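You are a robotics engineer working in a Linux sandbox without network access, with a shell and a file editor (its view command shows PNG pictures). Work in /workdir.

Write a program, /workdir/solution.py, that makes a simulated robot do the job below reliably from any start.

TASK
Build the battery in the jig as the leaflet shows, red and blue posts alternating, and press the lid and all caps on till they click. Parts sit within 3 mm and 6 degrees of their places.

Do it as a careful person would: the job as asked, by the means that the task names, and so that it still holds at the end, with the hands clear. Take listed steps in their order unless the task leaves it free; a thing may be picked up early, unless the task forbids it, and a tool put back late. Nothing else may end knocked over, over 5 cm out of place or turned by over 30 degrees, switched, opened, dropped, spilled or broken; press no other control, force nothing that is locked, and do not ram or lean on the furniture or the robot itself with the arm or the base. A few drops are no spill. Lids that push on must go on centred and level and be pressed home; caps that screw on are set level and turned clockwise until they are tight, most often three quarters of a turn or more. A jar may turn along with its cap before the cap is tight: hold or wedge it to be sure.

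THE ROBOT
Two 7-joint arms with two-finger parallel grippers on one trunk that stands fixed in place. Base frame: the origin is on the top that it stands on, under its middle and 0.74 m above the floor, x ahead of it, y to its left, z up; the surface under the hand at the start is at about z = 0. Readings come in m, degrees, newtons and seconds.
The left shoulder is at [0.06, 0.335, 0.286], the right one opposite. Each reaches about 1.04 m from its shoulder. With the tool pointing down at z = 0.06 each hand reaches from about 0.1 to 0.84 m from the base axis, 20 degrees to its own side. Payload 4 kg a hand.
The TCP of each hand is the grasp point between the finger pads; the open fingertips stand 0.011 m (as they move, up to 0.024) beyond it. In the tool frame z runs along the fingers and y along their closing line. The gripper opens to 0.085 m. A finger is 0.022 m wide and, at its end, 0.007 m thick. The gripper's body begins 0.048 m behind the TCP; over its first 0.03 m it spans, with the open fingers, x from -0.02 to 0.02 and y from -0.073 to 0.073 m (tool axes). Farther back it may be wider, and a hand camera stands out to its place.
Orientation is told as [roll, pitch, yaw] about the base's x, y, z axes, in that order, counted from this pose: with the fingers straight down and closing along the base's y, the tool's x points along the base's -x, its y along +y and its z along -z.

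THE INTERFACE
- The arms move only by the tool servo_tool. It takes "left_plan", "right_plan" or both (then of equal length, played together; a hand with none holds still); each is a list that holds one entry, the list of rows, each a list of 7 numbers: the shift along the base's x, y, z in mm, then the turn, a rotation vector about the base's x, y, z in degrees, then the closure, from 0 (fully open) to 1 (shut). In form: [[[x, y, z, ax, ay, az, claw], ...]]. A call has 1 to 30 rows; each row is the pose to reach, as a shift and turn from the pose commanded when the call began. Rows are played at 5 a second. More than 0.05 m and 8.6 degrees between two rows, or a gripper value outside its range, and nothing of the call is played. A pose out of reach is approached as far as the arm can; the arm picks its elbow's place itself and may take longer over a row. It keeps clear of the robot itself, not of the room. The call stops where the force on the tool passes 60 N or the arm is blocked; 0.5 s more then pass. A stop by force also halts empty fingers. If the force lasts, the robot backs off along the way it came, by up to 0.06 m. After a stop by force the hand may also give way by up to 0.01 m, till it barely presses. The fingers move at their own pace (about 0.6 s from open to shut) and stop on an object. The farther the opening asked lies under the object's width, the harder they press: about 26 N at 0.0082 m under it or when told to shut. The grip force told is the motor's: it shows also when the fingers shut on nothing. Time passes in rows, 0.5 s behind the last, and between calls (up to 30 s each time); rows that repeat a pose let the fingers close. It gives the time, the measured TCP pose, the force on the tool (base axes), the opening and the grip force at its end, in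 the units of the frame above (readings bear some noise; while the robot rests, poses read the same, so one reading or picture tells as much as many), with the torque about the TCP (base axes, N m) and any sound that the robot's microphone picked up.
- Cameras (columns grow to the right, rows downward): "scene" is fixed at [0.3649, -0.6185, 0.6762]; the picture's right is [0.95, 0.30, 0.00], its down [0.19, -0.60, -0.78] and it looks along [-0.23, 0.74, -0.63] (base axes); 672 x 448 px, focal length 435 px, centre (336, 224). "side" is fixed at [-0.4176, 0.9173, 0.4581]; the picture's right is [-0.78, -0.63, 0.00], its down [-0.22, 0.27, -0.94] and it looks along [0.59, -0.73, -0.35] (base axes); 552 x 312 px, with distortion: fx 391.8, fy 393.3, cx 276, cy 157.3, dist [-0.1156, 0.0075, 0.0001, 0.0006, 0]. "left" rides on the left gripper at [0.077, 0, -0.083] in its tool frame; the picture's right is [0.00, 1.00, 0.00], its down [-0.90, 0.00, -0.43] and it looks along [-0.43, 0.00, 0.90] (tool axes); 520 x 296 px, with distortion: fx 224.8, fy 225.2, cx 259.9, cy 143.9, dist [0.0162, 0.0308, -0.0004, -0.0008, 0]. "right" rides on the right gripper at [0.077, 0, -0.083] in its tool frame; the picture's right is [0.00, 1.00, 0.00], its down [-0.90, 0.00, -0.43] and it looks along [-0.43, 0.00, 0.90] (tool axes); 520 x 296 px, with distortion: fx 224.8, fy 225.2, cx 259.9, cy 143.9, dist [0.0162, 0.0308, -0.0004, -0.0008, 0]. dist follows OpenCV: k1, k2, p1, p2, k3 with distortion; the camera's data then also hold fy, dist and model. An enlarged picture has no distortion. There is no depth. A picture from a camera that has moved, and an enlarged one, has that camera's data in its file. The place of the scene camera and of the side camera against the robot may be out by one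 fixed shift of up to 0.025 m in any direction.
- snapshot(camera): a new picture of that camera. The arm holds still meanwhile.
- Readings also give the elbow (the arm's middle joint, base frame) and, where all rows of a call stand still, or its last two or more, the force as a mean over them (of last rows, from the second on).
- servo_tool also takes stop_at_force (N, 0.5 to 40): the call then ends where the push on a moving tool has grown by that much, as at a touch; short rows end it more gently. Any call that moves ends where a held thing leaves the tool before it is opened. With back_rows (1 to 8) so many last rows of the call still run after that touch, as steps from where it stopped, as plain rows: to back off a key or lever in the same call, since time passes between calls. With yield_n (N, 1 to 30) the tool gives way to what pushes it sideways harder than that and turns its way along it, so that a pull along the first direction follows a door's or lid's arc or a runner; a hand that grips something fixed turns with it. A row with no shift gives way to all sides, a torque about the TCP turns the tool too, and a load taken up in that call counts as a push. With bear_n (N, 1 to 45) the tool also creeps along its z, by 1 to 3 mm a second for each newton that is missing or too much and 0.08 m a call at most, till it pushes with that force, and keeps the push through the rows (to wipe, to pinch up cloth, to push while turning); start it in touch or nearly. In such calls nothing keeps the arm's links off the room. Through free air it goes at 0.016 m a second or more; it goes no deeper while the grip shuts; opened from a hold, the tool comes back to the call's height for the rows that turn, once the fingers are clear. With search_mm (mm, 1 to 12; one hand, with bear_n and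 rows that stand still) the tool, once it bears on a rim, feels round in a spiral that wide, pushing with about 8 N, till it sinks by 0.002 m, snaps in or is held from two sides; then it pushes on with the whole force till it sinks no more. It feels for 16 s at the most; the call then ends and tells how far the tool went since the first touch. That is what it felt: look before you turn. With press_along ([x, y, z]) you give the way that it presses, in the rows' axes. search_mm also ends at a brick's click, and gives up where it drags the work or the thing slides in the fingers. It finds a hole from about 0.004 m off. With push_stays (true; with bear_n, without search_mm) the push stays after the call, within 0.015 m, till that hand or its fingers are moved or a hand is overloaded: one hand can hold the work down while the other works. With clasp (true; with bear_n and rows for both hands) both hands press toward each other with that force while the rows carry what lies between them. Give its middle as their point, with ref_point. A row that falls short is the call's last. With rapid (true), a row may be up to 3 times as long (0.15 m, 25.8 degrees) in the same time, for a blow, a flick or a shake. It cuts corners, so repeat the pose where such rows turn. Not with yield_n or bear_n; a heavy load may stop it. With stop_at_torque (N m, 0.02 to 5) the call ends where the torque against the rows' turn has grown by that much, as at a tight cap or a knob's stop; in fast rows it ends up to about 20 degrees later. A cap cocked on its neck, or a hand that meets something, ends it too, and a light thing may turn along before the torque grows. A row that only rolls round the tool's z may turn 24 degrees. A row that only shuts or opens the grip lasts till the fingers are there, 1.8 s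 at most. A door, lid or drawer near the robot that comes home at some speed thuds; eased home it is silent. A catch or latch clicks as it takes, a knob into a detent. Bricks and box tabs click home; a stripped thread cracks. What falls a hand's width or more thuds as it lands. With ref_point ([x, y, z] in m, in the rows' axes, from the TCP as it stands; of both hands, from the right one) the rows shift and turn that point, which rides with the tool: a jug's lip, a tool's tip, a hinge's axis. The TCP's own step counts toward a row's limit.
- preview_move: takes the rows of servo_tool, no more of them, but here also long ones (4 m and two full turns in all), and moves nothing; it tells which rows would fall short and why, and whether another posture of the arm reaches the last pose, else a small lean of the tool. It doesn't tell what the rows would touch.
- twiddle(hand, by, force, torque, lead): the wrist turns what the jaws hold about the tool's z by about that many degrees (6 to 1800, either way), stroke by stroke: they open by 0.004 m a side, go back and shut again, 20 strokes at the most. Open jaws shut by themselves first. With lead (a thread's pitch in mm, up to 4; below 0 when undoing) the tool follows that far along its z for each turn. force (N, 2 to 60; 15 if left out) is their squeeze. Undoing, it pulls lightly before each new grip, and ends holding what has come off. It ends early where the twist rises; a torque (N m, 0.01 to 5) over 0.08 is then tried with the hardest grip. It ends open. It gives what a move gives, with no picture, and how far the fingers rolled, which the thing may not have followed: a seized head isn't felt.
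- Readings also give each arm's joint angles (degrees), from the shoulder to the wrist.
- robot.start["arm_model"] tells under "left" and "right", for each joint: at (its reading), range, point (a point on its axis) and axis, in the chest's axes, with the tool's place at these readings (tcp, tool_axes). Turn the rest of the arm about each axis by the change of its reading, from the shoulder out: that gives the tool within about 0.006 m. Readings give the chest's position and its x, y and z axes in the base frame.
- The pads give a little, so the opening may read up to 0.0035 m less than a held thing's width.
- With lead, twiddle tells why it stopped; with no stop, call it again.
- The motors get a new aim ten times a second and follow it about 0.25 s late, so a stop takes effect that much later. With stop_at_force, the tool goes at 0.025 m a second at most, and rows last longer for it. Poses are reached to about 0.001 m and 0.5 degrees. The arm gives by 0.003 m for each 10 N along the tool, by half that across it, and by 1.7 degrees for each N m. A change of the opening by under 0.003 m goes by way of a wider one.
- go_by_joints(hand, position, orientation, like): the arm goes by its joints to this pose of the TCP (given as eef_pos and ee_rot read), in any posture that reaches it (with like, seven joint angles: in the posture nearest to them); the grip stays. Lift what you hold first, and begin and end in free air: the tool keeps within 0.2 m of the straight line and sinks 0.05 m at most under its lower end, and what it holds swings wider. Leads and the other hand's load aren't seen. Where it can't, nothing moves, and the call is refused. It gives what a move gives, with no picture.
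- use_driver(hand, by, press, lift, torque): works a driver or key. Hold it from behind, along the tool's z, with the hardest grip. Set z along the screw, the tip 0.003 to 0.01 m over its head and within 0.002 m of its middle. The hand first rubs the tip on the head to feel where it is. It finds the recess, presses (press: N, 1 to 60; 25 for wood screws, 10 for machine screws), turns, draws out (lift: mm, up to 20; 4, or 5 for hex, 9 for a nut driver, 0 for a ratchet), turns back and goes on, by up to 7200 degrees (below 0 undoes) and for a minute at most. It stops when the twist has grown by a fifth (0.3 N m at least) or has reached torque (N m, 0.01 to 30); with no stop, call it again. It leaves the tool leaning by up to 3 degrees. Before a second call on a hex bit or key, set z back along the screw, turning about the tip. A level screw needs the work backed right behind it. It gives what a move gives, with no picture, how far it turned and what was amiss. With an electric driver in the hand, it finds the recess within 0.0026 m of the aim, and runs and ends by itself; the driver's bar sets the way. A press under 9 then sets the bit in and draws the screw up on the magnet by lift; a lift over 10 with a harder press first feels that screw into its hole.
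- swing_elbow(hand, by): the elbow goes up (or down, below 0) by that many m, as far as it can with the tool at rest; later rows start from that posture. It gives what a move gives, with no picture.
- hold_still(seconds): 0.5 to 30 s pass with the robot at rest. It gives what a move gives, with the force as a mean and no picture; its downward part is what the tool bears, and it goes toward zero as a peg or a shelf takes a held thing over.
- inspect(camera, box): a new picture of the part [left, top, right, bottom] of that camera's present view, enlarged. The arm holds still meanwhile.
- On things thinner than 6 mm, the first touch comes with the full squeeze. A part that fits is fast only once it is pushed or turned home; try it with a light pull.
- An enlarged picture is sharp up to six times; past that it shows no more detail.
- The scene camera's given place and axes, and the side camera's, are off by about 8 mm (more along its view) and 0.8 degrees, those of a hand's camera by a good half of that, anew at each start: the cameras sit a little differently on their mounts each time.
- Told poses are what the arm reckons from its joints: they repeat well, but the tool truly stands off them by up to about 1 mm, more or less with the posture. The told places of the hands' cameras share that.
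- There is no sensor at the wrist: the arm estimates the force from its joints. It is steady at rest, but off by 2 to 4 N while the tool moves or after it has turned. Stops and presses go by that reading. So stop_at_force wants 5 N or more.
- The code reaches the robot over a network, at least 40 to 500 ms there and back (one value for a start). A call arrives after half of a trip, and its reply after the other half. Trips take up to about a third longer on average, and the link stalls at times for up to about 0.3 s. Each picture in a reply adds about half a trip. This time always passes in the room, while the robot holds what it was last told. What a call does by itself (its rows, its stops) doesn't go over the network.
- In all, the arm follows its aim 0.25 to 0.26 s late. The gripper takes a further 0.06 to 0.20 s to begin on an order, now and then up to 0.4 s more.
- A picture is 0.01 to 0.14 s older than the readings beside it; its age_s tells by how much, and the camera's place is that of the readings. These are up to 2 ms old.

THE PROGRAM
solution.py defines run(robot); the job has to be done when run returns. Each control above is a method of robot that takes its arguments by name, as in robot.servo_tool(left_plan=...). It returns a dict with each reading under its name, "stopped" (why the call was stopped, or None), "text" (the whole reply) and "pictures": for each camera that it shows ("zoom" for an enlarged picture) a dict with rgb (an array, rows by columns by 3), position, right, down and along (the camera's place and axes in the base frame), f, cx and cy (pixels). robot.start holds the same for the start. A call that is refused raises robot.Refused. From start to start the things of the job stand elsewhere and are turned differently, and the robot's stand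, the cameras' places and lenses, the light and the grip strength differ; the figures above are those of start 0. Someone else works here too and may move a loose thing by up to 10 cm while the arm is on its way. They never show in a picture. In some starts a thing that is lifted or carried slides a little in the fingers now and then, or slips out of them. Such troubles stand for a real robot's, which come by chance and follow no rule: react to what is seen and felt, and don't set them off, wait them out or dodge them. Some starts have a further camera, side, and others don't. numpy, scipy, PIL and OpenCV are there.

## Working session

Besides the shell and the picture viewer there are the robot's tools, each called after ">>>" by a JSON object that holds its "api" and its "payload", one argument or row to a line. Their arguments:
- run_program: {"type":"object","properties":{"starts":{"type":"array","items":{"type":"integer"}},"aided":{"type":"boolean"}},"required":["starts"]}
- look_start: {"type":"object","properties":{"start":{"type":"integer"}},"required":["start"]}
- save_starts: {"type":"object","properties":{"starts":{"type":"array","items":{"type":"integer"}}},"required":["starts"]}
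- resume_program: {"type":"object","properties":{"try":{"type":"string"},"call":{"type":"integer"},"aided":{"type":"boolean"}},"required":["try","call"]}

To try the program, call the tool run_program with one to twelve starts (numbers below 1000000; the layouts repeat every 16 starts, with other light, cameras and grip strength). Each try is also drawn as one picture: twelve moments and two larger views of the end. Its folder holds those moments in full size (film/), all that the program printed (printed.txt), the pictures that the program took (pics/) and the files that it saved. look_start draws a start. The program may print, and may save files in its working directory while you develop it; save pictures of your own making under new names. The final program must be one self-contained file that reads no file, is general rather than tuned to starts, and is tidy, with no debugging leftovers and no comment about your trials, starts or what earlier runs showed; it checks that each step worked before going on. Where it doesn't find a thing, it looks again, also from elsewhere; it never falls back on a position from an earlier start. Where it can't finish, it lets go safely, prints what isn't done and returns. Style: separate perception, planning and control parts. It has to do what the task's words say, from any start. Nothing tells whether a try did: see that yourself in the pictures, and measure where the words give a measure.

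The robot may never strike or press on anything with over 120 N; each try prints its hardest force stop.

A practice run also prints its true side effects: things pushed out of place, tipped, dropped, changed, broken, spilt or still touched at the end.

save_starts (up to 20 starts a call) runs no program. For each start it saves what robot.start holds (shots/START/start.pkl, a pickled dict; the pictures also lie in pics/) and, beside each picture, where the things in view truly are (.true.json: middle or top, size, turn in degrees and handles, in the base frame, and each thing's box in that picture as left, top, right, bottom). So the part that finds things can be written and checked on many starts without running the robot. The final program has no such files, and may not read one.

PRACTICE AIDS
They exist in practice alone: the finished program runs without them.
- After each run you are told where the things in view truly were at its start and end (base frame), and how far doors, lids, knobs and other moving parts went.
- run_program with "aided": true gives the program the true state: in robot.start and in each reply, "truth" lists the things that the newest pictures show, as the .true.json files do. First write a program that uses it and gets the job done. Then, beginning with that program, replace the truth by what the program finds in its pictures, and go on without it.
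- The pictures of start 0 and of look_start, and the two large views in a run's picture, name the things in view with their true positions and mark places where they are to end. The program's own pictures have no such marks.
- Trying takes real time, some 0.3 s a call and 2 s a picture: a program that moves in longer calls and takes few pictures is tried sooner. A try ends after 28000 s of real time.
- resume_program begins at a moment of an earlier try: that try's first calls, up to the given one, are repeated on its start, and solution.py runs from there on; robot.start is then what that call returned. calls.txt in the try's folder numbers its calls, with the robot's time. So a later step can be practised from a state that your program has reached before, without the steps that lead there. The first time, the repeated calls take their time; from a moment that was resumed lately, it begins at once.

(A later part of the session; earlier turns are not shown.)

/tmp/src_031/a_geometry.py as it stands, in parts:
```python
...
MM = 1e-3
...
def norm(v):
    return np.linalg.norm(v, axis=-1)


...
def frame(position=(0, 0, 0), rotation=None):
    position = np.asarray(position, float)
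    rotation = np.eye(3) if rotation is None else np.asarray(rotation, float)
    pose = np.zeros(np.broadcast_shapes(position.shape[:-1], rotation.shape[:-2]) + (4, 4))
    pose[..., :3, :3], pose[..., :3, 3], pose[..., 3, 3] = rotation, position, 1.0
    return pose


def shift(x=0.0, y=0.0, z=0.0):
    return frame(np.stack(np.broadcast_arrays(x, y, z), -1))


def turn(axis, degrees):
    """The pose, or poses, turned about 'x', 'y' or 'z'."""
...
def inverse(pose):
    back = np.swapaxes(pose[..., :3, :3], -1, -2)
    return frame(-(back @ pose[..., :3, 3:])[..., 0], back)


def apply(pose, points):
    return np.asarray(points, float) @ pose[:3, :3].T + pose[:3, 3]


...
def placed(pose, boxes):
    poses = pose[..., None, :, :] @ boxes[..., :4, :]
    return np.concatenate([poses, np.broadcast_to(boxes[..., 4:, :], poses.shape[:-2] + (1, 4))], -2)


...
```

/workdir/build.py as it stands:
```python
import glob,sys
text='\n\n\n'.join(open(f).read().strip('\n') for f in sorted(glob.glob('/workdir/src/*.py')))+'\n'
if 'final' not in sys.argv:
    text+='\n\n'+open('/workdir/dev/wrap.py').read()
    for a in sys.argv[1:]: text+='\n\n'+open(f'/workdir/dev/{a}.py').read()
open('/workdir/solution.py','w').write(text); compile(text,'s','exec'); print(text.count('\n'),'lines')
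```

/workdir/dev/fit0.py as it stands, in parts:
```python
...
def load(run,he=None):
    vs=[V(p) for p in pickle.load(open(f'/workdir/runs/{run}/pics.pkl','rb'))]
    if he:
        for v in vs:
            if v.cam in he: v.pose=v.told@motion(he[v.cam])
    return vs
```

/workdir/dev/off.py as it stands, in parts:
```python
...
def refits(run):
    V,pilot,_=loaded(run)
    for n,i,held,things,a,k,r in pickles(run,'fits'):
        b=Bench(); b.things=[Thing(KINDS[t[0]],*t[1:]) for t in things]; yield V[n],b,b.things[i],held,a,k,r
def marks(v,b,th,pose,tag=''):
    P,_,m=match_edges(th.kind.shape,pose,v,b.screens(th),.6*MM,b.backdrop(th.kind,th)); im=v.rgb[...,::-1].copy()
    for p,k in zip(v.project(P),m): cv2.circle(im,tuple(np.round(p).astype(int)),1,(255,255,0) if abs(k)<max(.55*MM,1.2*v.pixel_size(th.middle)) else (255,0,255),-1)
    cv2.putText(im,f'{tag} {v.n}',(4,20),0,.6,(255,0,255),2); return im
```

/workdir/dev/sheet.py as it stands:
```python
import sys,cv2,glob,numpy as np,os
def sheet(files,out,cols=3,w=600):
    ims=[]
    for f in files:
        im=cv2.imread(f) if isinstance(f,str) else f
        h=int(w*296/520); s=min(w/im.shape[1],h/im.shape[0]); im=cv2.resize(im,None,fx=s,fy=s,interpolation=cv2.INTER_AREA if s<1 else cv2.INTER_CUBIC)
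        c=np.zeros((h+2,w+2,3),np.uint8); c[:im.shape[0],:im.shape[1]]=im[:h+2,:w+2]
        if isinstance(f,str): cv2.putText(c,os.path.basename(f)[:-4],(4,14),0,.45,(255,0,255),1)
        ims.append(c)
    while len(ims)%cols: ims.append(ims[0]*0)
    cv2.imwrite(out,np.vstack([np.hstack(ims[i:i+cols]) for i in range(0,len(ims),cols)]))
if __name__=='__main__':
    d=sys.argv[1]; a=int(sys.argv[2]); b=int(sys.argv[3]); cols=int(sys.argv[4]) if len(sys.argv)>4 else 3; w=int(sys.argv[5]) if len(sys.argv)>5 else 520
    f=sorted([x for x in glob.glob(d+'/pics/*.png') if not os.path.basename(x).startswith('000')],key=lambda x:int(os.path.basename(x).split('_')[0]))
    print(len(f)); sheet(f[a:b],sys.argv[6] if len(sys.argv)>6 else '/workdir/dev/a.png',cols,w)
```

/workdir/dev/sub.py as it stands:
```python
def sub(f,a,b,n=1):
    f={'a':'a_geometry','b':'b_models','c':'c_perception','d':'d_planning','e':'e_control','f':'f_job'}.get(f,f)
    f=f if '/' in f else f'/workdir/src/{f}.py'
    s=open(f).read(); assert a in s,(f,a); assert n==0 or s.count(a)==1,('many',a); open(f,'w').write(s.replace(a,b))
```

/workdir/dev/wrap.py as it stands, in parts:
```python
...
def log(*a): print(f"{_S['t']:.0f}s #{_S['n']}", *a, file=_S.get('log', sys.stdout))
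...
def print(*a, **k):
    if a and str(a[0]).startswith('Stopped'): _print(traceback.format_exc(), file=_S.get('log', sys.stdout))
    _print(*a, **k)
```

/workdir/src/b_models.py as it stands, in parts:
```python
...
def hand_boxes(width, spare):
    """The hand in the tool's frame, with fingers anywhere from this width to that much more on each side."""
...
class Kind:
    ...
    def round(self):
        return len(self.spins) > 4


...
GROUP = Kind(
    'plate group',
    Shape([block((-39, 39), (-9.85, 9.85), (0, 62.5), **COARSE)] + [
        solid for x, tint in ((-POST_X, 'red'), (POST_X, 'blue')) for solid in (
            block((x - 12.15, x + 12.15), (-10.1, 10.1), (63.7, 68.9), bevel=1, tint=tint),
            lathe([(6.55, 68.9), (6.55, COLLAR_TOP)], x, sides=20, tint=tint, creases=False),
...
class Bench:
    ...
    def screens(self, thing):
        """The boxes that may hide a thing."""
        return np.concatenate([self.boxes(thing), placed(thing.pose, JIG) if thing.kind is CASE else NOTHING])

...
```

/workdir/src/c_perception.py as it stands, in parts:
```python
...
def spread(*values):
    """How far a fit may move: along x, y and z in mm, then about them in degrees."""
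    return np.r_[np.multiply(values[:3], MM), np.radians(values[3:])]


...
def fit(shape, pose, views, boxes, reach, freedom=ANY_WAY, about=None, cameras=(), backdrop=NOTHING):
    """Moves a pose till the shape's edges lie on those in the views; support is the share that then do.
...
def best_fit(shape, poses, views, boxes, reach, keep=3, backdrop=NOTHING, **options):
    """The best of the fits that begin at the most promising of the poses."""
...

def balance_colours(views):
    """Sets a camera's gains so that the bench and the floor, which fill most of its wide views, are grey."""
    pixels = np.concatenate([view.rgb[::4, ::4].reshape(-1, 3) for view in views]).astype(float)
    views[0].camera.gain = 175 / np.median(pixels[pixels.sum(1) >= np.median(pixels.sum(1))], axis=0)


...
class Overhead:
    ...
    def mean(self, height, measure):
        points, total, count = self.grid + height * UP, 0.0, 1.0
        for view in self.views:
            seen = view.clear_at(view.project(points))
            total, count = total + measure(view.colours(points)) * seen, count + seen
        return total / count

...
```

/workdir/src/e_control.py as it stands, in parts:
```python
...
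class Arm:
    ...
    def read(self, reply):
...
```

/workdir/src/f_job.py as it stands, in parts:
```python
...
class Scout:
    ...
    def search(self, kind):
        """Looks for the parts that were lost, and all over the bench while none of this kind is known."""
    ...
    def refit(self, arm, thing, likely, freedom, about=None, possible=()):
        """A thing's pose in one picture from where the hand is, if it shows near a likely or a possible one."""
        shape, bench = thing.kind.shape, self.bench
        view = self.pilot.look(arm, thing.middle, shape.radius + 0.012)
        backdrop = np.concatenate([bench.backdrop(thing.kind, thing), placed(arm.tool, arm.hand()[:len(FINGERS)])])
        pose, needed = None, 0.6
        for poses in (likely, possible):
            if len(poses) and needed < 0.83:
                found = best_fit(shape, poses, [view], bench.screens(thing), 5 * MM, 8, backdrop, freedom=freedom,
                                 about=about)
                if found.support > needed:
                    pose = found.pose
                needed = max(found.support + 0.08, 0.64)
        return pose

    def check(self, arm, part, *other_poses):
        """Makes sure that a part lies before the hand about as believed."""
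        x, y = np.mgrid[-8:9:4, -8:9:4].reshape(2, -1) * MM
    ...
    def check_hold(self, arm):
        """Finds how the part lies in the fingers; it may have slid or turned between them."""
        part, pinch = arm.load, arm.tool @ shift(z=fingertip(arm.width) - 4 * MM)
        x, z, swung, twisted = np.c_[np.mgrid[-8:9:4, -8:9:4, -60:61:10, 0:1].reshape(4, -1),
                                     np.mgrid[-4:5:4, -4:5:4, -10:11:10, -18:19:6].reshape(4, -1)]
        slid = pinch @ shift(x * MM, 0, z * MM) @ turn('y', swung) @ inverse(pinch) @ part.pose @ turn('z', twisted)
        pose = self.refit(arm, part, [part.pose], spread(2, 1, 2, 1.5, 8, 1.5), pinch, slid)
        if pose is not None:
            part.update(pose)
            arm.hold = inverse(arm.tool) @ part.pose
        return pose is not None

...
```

View /workdir/tmp_ends.png

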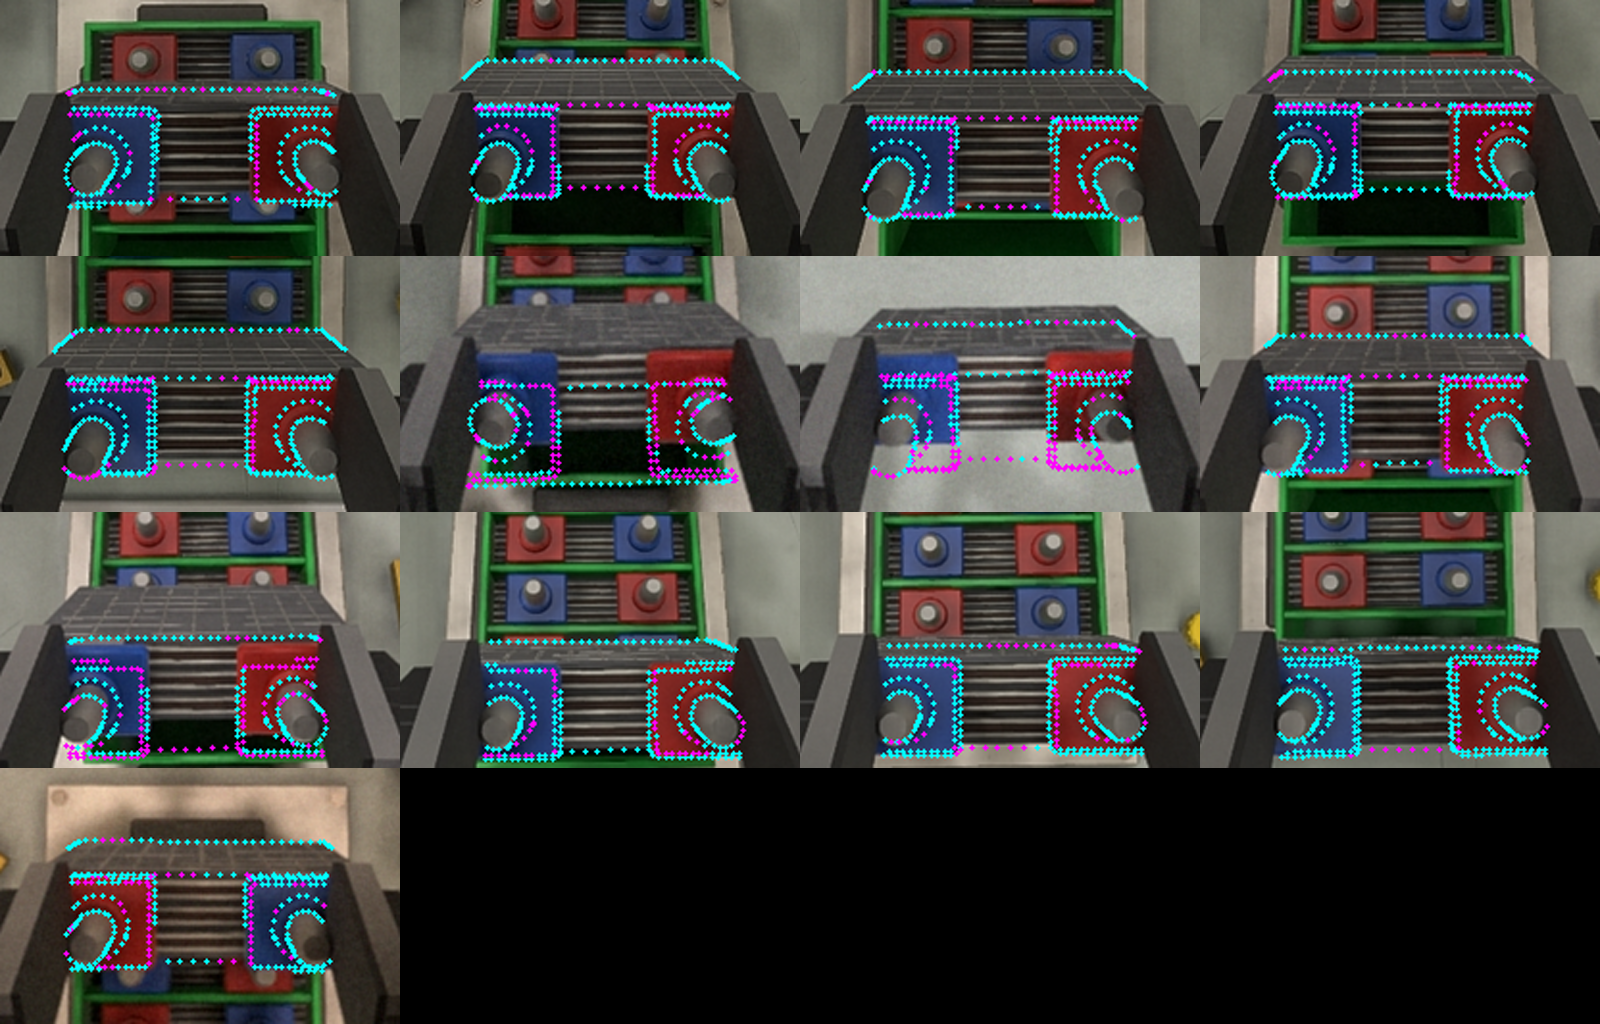

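```bash
cd /workdir; cat > dev/swing.py <<'E'
import sys; sys.path.insert(0,'dev')
from off import *
K=int(sys.argv[1])
cases=[]
for run,ns in (('040_start139',(224,250,253,293,296)),('041_start148',(287,289)),('041_start152',(241,285)),('041_start155',(257,260,267)),('040_start138',(192,))):
    for v,b,th,held,a,k,r in refits(run):
        if v.n in ns and held: cases.append((run,v,b,th,a,k,r))
ims=[]
for run,v,b,th,a,k,r in cases:
    likely,freedom,pinch,slid=a
    v0=v; v=copy.copy(v); v.rgb=cv2.morphologyEx(v.rgb,cv2.MORPH_OPEN,np.ones((K,K),np.uint8))
    backdrop=np.concatenate([b.backdrop(th.kind,th),placed(v.tool,hand_boxes(v.width,0.)[:6])])
    def sw(p):
        d=inverse(pinch)@p@inverse(likely[0])@pinch
        return round(Rotation.from_matrix(d[:3,:3]).as_rotvec(degrees=True)[1])
    fs=[best_fit(GROUP.shape,ps,[v],b.screens(th),5*MM,8,backdrop,freedom=freedom,about=pinch) for ps in (likely,slid)]
    print(run[-3:],v.n,[(sw(f.pose),round(float(f.support),2)) for f in fs],end=' ')
    pose=max(fs,key=lambda f:f.support).pose
    out=[]; t=time.time()
    piv=frame(apply(pose,[0,0,.068]),pinch[:3,:3])
    for s in range(-15,16,3):
        f=fit(GROUP.shape,piv@turn('y',s)@inverse(piv)@pose,[v],b.screens(th),2*MM,freedom,pinch,backdrop=backdrop)
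        out.append((round(f.support,2),sw(f.pose),f.pose))
    print([(o[1],float(o[0])) for o in out if o[0]>.55])
    best=max(out,key=lambda o:o[0]); pose=best[2]
    im=marks(v,b,th,best[2],f'{best[1]}')
    h,w=im.shape[:2]; ims.append(cv2.resize(im[int(h*.25):int(h*.7),int(w*.3):int(w*.7)],(400,256),interpolation=cv2.INTER_CUBIC))
while len(ims)%4: ims.append(0*ims[0])
cv2.imwrite(f'tmp_{K}.png',np.vstack([np.hstack(ims[k:k+4]) for k in range(0,len(ims),4)]))
E
python3 dev/swing.py 3 > /tmp/k3 & python3 dev/swing.py 5 > /tmp/k5; wait; cat /tmp/k3; echo; cat /tmp/k5
```

```text
139 224 [(-1, 0.62), (8, 0.69)] [(-6, 0.65), (-1, 0.69), (-1, 0.68), (3, 0.78), (5, 0.75), (8, 0.65), (11, 0.63), (17, 0.56), (21, 0.57), (24, 0.58)]
139 250 [(-1, 0.4), (20, 0.65)] [(13, 0.56), (20, 0.64), (23, 0.65), (25, 0.72), (28, 0.63), (32, 0.58)]
139 253 [(0, 0.58), (6, 0.76)] [(-7, 0.56), (-2, 0.65), (0, 0.6), (5, 0.64), (6, 0.74), (9, 0.63), (10, 0.62), (14, 0.57), (21, 0.57)]
139 293 [(-1, 0.38), (28, 0.69)] [(20, 0.57), (25, 0.68), (26, 0.7), (28, 0.68), (30, 0.61), (32, 0.57), (36, 0.57)]
139 296 [(4, 0.73), (4, 0.73)] [(4, 0.71), (4, 0.73), (4, 0.73), (6, 0.66), (9, 0.59), (13, 0.57)]
148 287 [(-1, 0.44), (30, 0.62)] [(22, 0.57), (25, 0.65), (30, 0.61), (33, 0.56)]
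148 289 [(0, 0.35), (24, 0.68)] [(11, 0.56), (11, 0.56), (20, 0.56), (24, 0.68), (24, 0.68), (24, 0.68), (24, 0.68)]
152 241 [(6, 0.7), (6, 0.7)] [(-6, 0.62), (-3, 0.58), (1, 0.58), (4, 0.61), (6, 0.71), (8, 0.64)]
152 285 [(0, 0.43), (28, 0.62)] [(23, 0.61), (26, 0.68), (26, 0.68), (26, 0.68), (31, 0.56)]
155 257 [(8, 0.65), (9, 0.73)] [(5, 0.57), (8, 0.63), (9, 0.72), (9, 0.71), (11, 0.67), (14, 0.73), (16, 0.72), (20, 0.62), (22, 0.6)]
155 260 [(-1, 0.65), (11, 0.65)] [(-3, 0.63), (3, 0.69), (3, 0.69), (6, 0.73), (7, 0.71), (10, 0.66), (14, 0.56), (16, 0.57), (20, 0.65)]
155 267 [(2, 0.77), (-7, 0.82)] [(-20, 0.56), (-15, 0.69), (-13, 0.72), (-12, 0.69), (-7, 0.82), (-7, 0.83), (-3, 0.86), (-3, 0.86), (2, 0.78), (4, 0.77), (6, 0.67)]
138 192 [(-3, 0.59), (11, 0.6)] [(-4, 0.62), (1, 0.63), (3, 0.58), (5, 0.68), (7, 0.57), (11, 0.6), (13, 0.57)]

139 224 [(-1, 0.56), (8, 0.59)] [(2, 0.6), (-1, 0.58), (5, 0.66), (5, 0.67), (8, 0.58)]
139 250 [(0, 0.37), (28, 0.58)] [(25, 0.67), (25, 0.67), (25, 0.68), (28, 0.57)]
139 253 [(5, 0.58), (6, 0.71)] [(4, 0.58), (5, 0.64), (6, 0.7), (6, 0.7), (8, 0.57)]
139 293 [(-1, 0.36), (26, 0.67)] [(26, 0.68), (26, 0.68), (26, 0.67), (26, 0.69), (28, 0.62)]
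139 296 [(4, 0.69), (4, 0.69)] [(3, 0.61), (4, 0.7), (4, 0.7), (6, 0.58)]
148 287 [(-1, 0.4), (29, 0.59)] [(25, 0.62), (25, 0.62), (25, 0.65), (25, 0.65), (29, 0.58)]
148 289 [(0, 0.32), (24, 0.67)] [(24, 0.62), (24, 0.67), (24, 0.68), (24, 0.68), (24, 0.67), (24, 0.67)]
152 241 [(6, 0.64), (6, 0.66)] [(-3, 0.56), (6, 0.63), (8, 0.58), (10, 0.57)]
152 285 [(7, 0.47), (26, 0.68)] [(12, 0.57), (26, 0.68), (26, 0.69), (26, 0.69), (26, 0.69), (30, 0.57), (31, 0.58)]
155 257 [(9, 0.66), (9, 0.66)] [(9, 0.66), (8, 0.59), (9, 0.67), (9, 0.65), (11, 0.62), (14, 0.68), (16, 0.64), (20, 0.57)]
155 260 [(0, 0.68), (0, 0.68)] [(-15, 0.58), (-12, 0.57), (1, 0.57), (3, 0.64), (0, 0.63), (3, 0.66), (6, 0.75), (6, 0.72), (10, 0.64)]
155 267 [(-3, 0.82), (-3, 0.82)] [(-15, 0.62), (-12, 0.66), (-12, 0.66), (-8, 0.72), (-7, 0.76), (-3, 0.82), (-1, 0.77), (2, 0.74), (6, 0.63)]
138 192 [(-3, 0.54), (11, 0.59)] [(-4, 0.57), (5, 0.63), (5, 0.63), (11, 0.57)]
```

View /workdir/tmp_5.png

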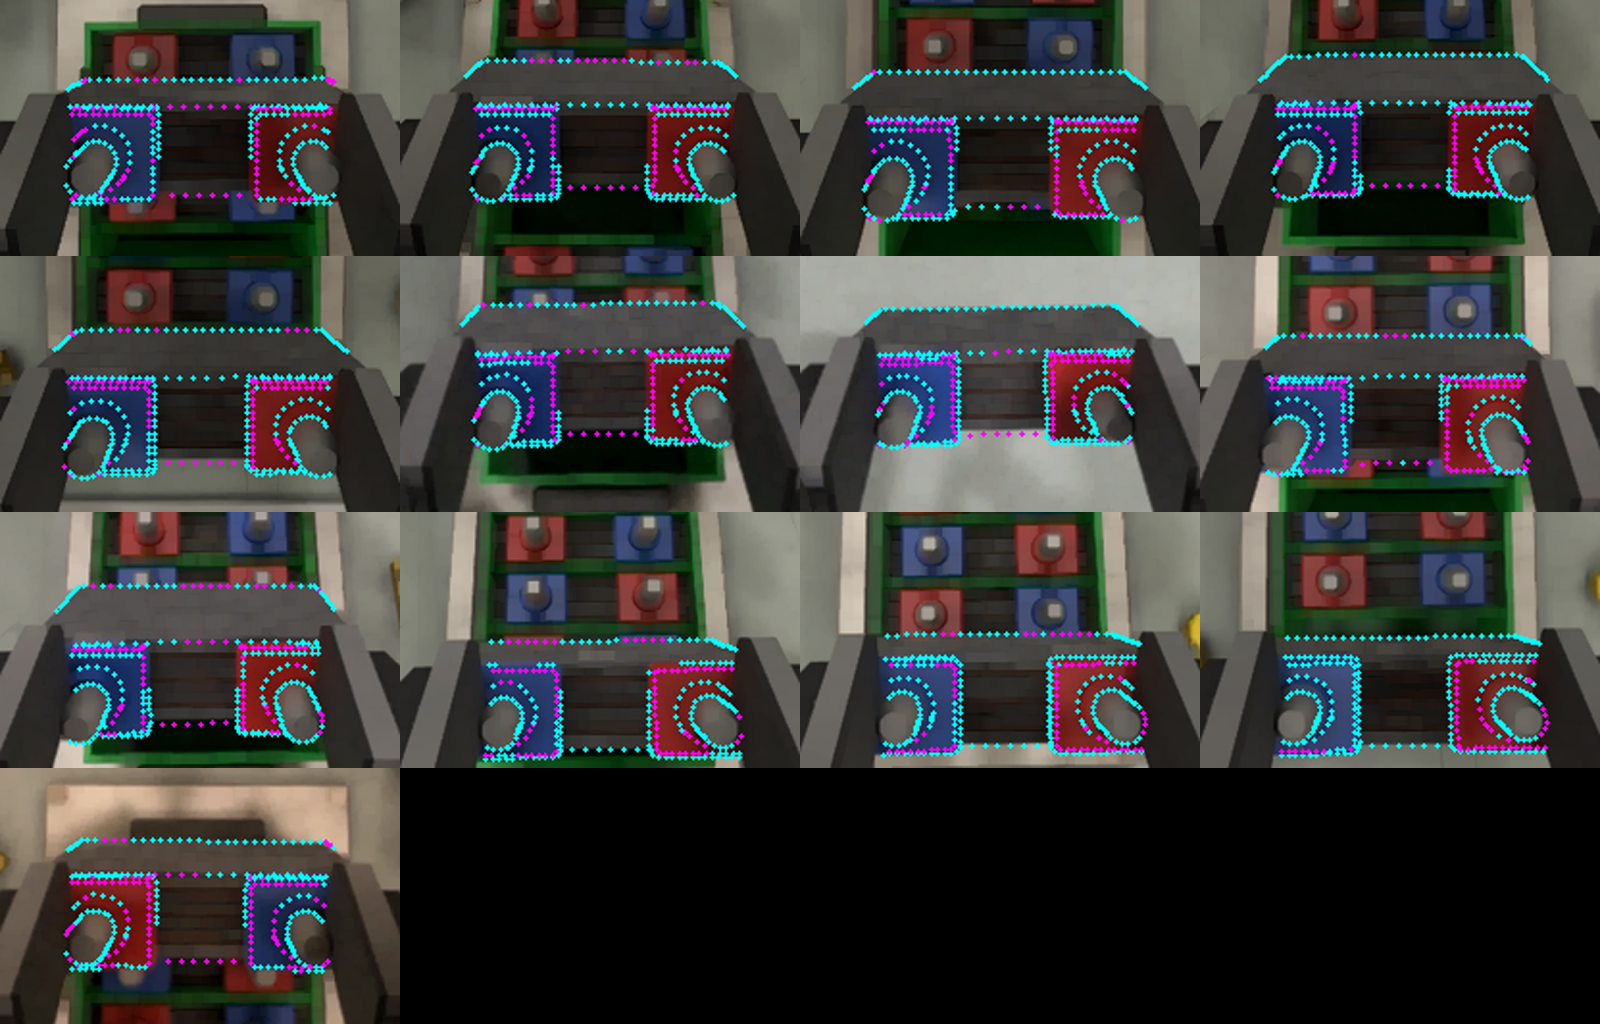

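```bash
cd /workdir; cat > dev/swing_cache.py <<'E'
import sys,re; sys.path.insert(0,'dev')
from off import *
out=[]
for run in sorted(os.path.basename(r) for b in sys.argv[1:] for r in glob.glob(f'runs/{b}_*')):
    L=open(f'runs/{run}/log.txt').read().split('\n')
    for v,b,th,held,a,k,r in refits(run):
        if held and th.kind is GROUP:
            i=[i for i,l in enumerate(L) if f'#{v.n} ' in l and 'refit held' in l][0]
            put=[l for l in L[:i] if ' put ' in l][-1]
            res='replan'
            for l in L[i:]:
                if ' advance ' in l: break
                if 'first touch' in l: res='search'
                if 'lower off' in l and res=='replan': res='ok'
                if 'TROUBLE' in l: res='trouble'
            backdrop=np.concatenate([b.backdrop(th.kind,th),placed(v.tool,hand_boxes(v.width,0.)[:6])])
            out.append(dict(run=run,v=v,screens=b.screens(th),backdrop=backdrop,prior=a[0][0],pinch=a[2],old=r,seat=' seat ' in put,lean=int(put.split()[-1]),res=res,sup=float(re.search(r'sup (\S+)',L[i])[1])))
pickle.dump(out,open(f'/tmp/held_{sys.argv[1]}.pkl','wb')); print(len(out))
E
time (python3 dev/swing_cache.py 038 039 & python3 dev/swing_cache.py 040 041; wait)
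```

```text
225
223
real	0m31.098s
user	0m58.149s
sys	0m2.605s
```

```bash
cd /workdir; cat > dev/swing_test.py <<'E'
import sys,re; sys.path.insert(0,'dev')
from off import *
C=pickle.load(open(f'/tmp/held_{sys.argv[1]}.pkl','rb'))
out=[]
for c in C:
    v=copy.copy(c['v']); v.rgb=cv2.morphologyEx(v.rgb,cv2.MORPH_OPEN,np.ones((5,5),np.uint8))
    pinch=c['pinch']; pose=c['old'] if c['old'] is not None else c['prior']
    piv=frame(apply(pose,[0,0,.068]),pinch[:3,:3]) if abs(v.width-.052)<.004 else pinch
    fs=[fit(GROUP.shape,piv@turn('y',s)@inverse(piv)@pose,[v],c['screens'],2*MM,spread(2,1,2,1.5,8,1.5),pinch,backdrop=c['backdrop']) for s in range(-9,10,3)]
    out.append([(f.support,f.pose) for f in fs])
pickle.dump(out,open(f'/tmp/fine_{sys.argv[1]}.pkl','wb'))
E
time (python3 dev/swing_test.py 038 & python3 dev/swing_test.py 040; wait)
cat > dev/swing_eval.py <<'E'
import sys,re; sys.path.insert(0,'dev')
from off import *
C=sum([pickle.load(open(f'/tmp/held_{b}.pkl','rb')) for b in ('038','040')],[])
F=sum([pickle.load(open(f'/tmp/fine_{b}.pkl','rb')) for b in ('038','040')],[])
by={}
for c,fs in zip(C,F):
    if c['old'] is None: continue
    s,p=max(fs,key=lambda f:f[0])
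    d=inverse(c['pinch'])@p@inverse(c['old'])@c['pinch']; sw=Rotation.from_matrix(d[:3,:3]).as_rotvec(degrees=True)[1]
    off=(inverse(c['old'])@p)[:3,3]*1e3
    by.setdefault((round(c['v'].width*100),round(c['lean']/15)*15),[]).append((abs(off[1]),s,sw))
    if abs(off[1])>1.6 or c['res'] in('search','trouble'): print(c['run'][-3:],c['v'].n,'w',round(c['v'].width*1e3),'lean',c['lean'],'seat' if c['seat'] else 'bench',c['res'],c['sup'],'->',round(s,2),'(at 0:',round(fs[3][0],2),') swing',round(sw,1),off.round(1))
for k in sorted(by): a=np.array(by[k]); print(k,len(a),'off',np.percentile(a[:,0],[50,90,100]).round(1),'sup',np.percentile(a[:,1],[0,10,50]).round(2),'swing',np.median(a[:,2]).round(1))
E
python3 dev/swing_eval.py
```

```text
116 126 w 52 lean 0 bench trouble 0.78 -> 0.67 (at 0: 0.66 ) swing -0.1 [ 0.2  0.1 -0.1]
116 259 w 52 lean 45 seat replan 0.73 -> 0.66 (at 0: 0.59 ) swing -1.6 [ 0.4  2.1 -1.6]
120 359 w 52 lean 45 seat replan 0.67 -> 0.71 (at 0: 0.62 ) swing -4.2 [ 0.7  5.6 -0.8]
120 403 w 79 lean 20 bench ok 0.77 -> 0.68 (at 0: 0.6 ) swing -2.8 [-0.9  2.3 -0.2]
122 212 w 52 lean 30 seat trouble 0.74 -> 0.7 (at 0: 0.55 ) swing 7.5 [-0.1  9.3  0.7]
123 127 w 52 lean 0 bench trouble 0.83 -> 0.67 (at 0: 0.67 ) swing -0.0 [-0.1  0.1 -0.1]
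123 250 w 52 lean 21 bench trouble 0.75 -> 0.71 (at 0: 0.71 ) swing 0.1 [-0.6  0.5 -2.6]
123 306 w 79 lean 50 bench ok 0.79 -> 0.87 (at 0: 0.78 ) swing 3.9 [ 0.1  4.9 -0.9]
123 362 w 52 lean 55 seat ok 0.88 -> 0.78 (at 0: 0.77 ) swing -4.2 [0.6 5.4 0.6]
128 237 w 52 lean 30 bench trouble 0.82 -> 0.66 (at 0: 0.66 ) swing 0.0 [ 0.1  0.1 -1.3]
128 328 w 52 lean 45 seat replan 0.68 -> 0.7 (at 0: 0.66 ) swing -1.3 [-1.8  2.  -1. ]
128 372 w 52 lean 0 seat search 0.85 -> 0.72 (at 0: 0.71 ) swing 0.2 [-0.  -0.1 -0.2]
129 172 w 52 lean 45 seat replan 0.84 -> 0.75 (at 0: 0.72 ) swing -3.4 [ 0.4  4.7 -2.5]
132 253 w 52 lean 0 seat search 0.78 -> 0.62 (at 0: 0.62 ) swing 0.1 [ 0.1 -0.  -0.4]
132 290 w 52 lean 45 seat replan 0.84 -> 0.7 (at 0: 0.7 ) swing 1.8 [ 0.8 -2.4 -1.4]
136 157 w 52 lean 15 bench trouble 0.72 -> 0.7 (at 0: 0.7 ) swing 0.0 [ 0.1  0.  -0.3]
136 358 w 79 lean 5 bench trouble 0.73 -> 0.68 (at 0: 0.68 ) swing -0.3 [-0.  0.  0.]
138 192 w 52 lean 30 seat trouble 0.74 -> 0.64 (at 0: 0.53 ) swing 4.4 [-0.2  5.5  0.5]
139 224 w 52 lean 30 seat trouble 0.74 -> 0.66 (at 0: 0.55 ) swing 5.9 [ 0.2 -7.4  0.1]
139 250 w 52 lean 45 seat replan 0.69 -> 0.67 (at 0: 0.58 ) swing 5.5 [-0.2 -7.   3.8]
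139 253 w 52 lean 26 seat trouble 0.71 -> 0.71 (at 0: 0.61 ) swing 6.2 [ 0.7 -7.8  2.9]
139 260 w 52 lean 26 bench ok 0.73 -> 0.79 (at 0: 0.61 ) swing 5.1 [-0.4 -6.2 -0.1]
139 293 w 52 lean 45 seat replan 0.71 -> 0.7 (at 0: 0.64 ) swing 4.5 [-0.8 -5.4  0. ]
139 296 w 52 lean 23 seat trouble 0.69 -> 0.71 (at 0: 0.7 ) swing 4.8 [-1.6 -5.6 -0.5]
143 140 w 52 lean 0 seat search 0.83 -> 0.73 (at 0: 0.73 ) swing 0.2 [ 0.1  0.2 -0. ]
143 180 w 52 lean 0 seat search 0.89 -> 0.83 (at 0: 0.83 ) swing 0.1 [0.  0.1 0.1]
144 236 w 52 lean 30 seat ok 0.81 -> 0.79 (at 0: 0.78 ) swing -5.5 [0.4 6.3 1.9]
146 209 w 52 lean 30 bench ok 0.75 -> 0.72 (at 0: 0.72 ) swing 3.3 [-0.6 -4.1 -0.8]
152 241 w 52 lean 30 seat trouble 0.73 -> 0.63 (at 0: 0.5 ) swing 6.7 [-1.2 -8.2  0.8]
155 257 w 52 lean 45 seat replan 0.73 -> 0.68 (at 0: 0.59 ) swing 5.7 [-0.6 -7.3  0.4]
155 260 w 52 lean 37 seat trouble 0.74 -> 0.72 (at 0: 0.72 ) swing -1.6 [ 0.3  2.  -0.3]
155 267 w 52 lean 30 seat trouble 0.82 -> 0.82 (at 0: 0.74 ) swing -5.4 [ 0.5  7.  -1.5]
(2, 15) 21 off [0.  0.3 0.3] sup [0.68 0.73 0.77] swing -0.0
(2, 60) 1 off [0.5 0.5 0.5] sup [0.8 0.8 0.8] swing -0.1
(5, 0) 171 off [0.1 0.2 0.3] sup [0.62 0.68 0.73] swing 0.2
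(5, 15) 153 off [0.1 0.1 0.9] sup [0.6  0.67 0.73] swing 0.1
(5, 30) 58 off [0.1 6.2 9.3] sup [0.63 0.66 0.74] swing 0.0
(5, 45) 25 off [0.2 5.5 7.3] sup [0.66 0.67 0.7 ] swing 0.1
(5, 60) 2 off [2.8 4.9 5.4] sup [0.74 0.75 0.76] swing -2.2
(5, 75) 1 off [0.1 0.1 0.1] sup [0.71 0.71 0.71] swing -0.0
(8, 0) 3 off [0.1 0.1 0.1] sup [0.68 0.7  0.76] swing 0.1
(8, 15) 1 off [2.3 2.3 2.3] sup [0.68 0.68 0.68] swing -2.8
(8, 45) 1 off [4.9 4.9 4.9] sup [0.87 0.87 0.87] swing 3.9
(8, 60) 6 off [0.  0.1 0.2] sup [0.68 0.73 0.79] swing 0.1
(8, 75) 2 off [0. 0. 0.] sup [0.77 0.78 0.8 ] swing 0.1
real	0m58.474s
user	1m51.514s
sys	0m0.327s
```

```bash
cd /workdir; python3 - <<'E'
exec(open('dev/sub.py').read())
sub('c','''def balance_colours(views):''','''def refine_swing(pose, view, boxes, about, **options):
    """A fitted plate group's pose, turned about a frame's y if a line of its grid has passed for its lower edge."""
    plain = copy.copy(view)
    plain.rgb = cv2.morphologyEx(view.rgb, cv2.MORPH_OPEN, np.ones((5, 5), np.uint8))
    pivot = frame(apply(pose, np.mean(list(GROUP.marks.values()), 0) * MM), about[:3, :3])
    fits = [fit(GROUP.shape, start, [plain], boxes, 2 * MM, about=about, **options)
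            for start in pivot @ turn('y', [0, -3, 3, -6, 6, -9, 9]) @ inverse(pivot) @ pose]
    best = max(fits, key=lambda found: found.support)
    return best.pose if best.support > fits[0].support + 0.04 else fits[0].pose


def balance_colours(views):''')
E
cat > dev/swing_test.py <<'E'
import sys,re; sys.path.insert(0,'dev')
from off import *
C=[c for c in pickle.load(open(f'/tmp/held_{sys.argv[1]}.pkl','rb')) if c['lean']>40 and abs(c['v'].width-.052)<.004 and c['sup']<.75 or c['old'] is None]
for c in C:
    v,pinch,prior=c['v'],c['pinch'],c['prior']; o=dict(freedom=spread(2,1,2,1.5,8,1.5),about=pinch,backdrop=c['backdrop'])
    def sw(p):
        d=inverse(pinch)@p@inverse(prior)@pinch
        return round(Rotation.from_matrix(d[:3,:3]).as_rotvec(degrees=True)[1])
    print(c['run'][-3:],v.n,round(v.width*1e3),c['res'],c['sup'],end=' ')
    for step in (10,5):
        t=time.time()
        x, z, swung, twisted = np.c_[np.mgrid[-8:9:4, -8:9:4, -60:61:step, 0:1].reshape(4, -1), np.mgrid[-4:5:4, -4:5:4, -10:11:10, -18:19:6].reshape(4, -1)]
        slid = pinch @ shift(x * MM, 0, z * MM) @ turn('y', swung) @ inverse(pinch) @ prior @ turn('z', twisted)
        f=best_fit(GROUP.shape,slid,[v],c['screens'],5*MM,8,**o); p=refine_swing(f.pose,v,c['screens'],**o)
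        print('|',sw(f.pose),round(f.support,2),'->',sw(p),round(fit(GROUP.shape,p,[v],c['screens'],.7*MM,**o).support,2),f'{time.time()-t:.0f}s',end=' ')
    print()
E
python3 dev/swing_test.py 038 > /tmp/k3 & python3 dev/swing_test.py 040 > /tmp/k5; wait; cat /tmp/k3 /tmp/k5
```

```text
116 259 52 replan 0.73 | 18 0.74 -> 17 0.76 7s | 17 0.76 -> 17 0.76 8s 
116 277 52 replan 0.73 | 17 0.73 -> 17 0.72 6s | 17 0.74 -> 17 0.73 8s 
120 323 52 replan 0.69 | 28 0.69 -> 28 0.71 5s | 28 0.72 -> 28 0.72 8s 
120 359 52 replan 0.67 | 20 0.68 -> 25 0.7 6s | 25 0.72 -> 25 0.7 7s 
123 247 52 replan 0.71 | 24 0.7 -> 24 0.68 5s | 24 0.69 -> 24 0.68 9s 
123 272 52 replan 0.74 | 23 0.75 -> 24 0.72 5s | 24 0.72 -> 24 0.73 7s 
128 328 52 replan 0.68 | 31 0.68 -> 30 0.72 5s | 30 0.72 -> 30 0.72 8s 
136 266 52 replan 0.72 | 31 0.72 -> 31 0.69 6s | 31 0.72 -> 31 0.69 7s 
139 250 52 replan 0.69 | 20 0.7 -> 25 0.7 5s | 25 0.7 -> 25 0.7 9s 
139 293 52 replan 0.71 | 22 0.71 -> 26 0.69 6s | 26 0.7 -> 26 0.7 7s 
145 171 52 replan 0.74 | 30 0.74 -> 30 0.74 5s | 30 0.74 -> 30 0.74 8s 
148 287 52 trouble 0.59 | 30 0.59 -> 25 0.64 5s | 25 0.64 -> 25 0.65 8s 
148 289 52 trouble 0.59 | 23 0.59 -> 24 0.68 5s | 24 0.71 -> 24 0.7 7s 
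152 285 52 trouble 0.61 | 32 0.61 -> 26 0.68 5s | 26 0.7 -> 26 0.69 8s 
152 288 52 replan 0.72 | 26 0.73 -> 26 0.74 5s | 26 0.76 -> 26 0.73 7s 
155 257 52 replan 0.73 | 19 0.73 -> 15 0.76 5s | 14 0.8 -> 14 0.8 7s 
```

```bash
cd /workdir; python3 - <<'E'
exec(open('dev/sub.py').read())
sub('f','''                needed = max(found.support + 0.08, 0.64)
        return pose
''','''                needed = max(found.support + 0.08, 0.64)
        if pose is not None and thing is arm.load and thing.kind is GROUP:
            return refine_swing(pose, view, bench.screens(thing), about, freedom=freedom, backdrop=backdrop)
        return pose
''')
sub('f','-8:9:4, -8:9:4, -60:61:10,','-8:9:4, -8:9:4, -60:61:5,')
E
cat > dev/swing_test.py <<'E'
import sys,re; sys.path.insert(0,'dev')
from off import *
C=[c for c in pickle.load(open(f'/tmp/held_{sys.argv[1]}.pkl','rb')) if c['old'] is not None]
A=[]
for c in C:
    p=refine_swing(c['old'],c['v'],c['screens'],c['pinch'],freedom=spread(2,1,2,1.5,8,1.5),backdrop=c['backdrop'])
    d=inverse(c['old'])@p; off=d[:3,3]*1e3; rot=Rotation.from_matrix(d[:3,:3]).as_rotvec(degrees=True)
    if c['res']=='ok' and c['seat']: A.append(np.r_[off,rot])
    if norm(off[:2])>1 and c['res']=='ok': print(c['run'][-3:],c['v'].n,round(c['v'].width*1e3),c['lean'],c['seat'],off.round(1),rot.round(1))
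print(len(A),np.percentile(np.abs(A),[50,90,99],axis=0).round(2))
E
python3 dev/swing_test.py 038 > /tmp/k3 & python3 dev/swing_test.py 040 > /tmp/k5; wait; cat /tmp/k3 /tmp/k5; python3 build.py; awk 'length>120' src/*.py
```

```text
120 403 79 20 False [-1.4  2.  -0.4] [ 2.   1.  -0.9]
123 306 79 50 False [ 0.1  4.9 -0.9] [ 3.9 -0.1  0. ]
141 [[0.04 0.05 0.2  0.13 0.04 0.06]
 [0.17 0.15 0.54 0.31 0.13 0.16]
 [0.52 0.3  0.68 0.45 0.42 0.26]]
139 260 52 26 False [-0.3 -6.2 -0. ] [-5.1  0.3  0.3]
144 236 52 30 True [-0.8 -1.4  0.5] [-1.1  0.7  0.1]
146 209 52 30 False [-0.6 -4.1 -0.8] [-3.3  0.5  0.1]
144 [[0.05 0.05 0.24 0.12 0.04 0.05]
 [0.2  0.13 0.55 0.3  0.15 0.16]
 [0.6  0.29 0.91 0.47 0.41 0.25]]
2406 lines
```

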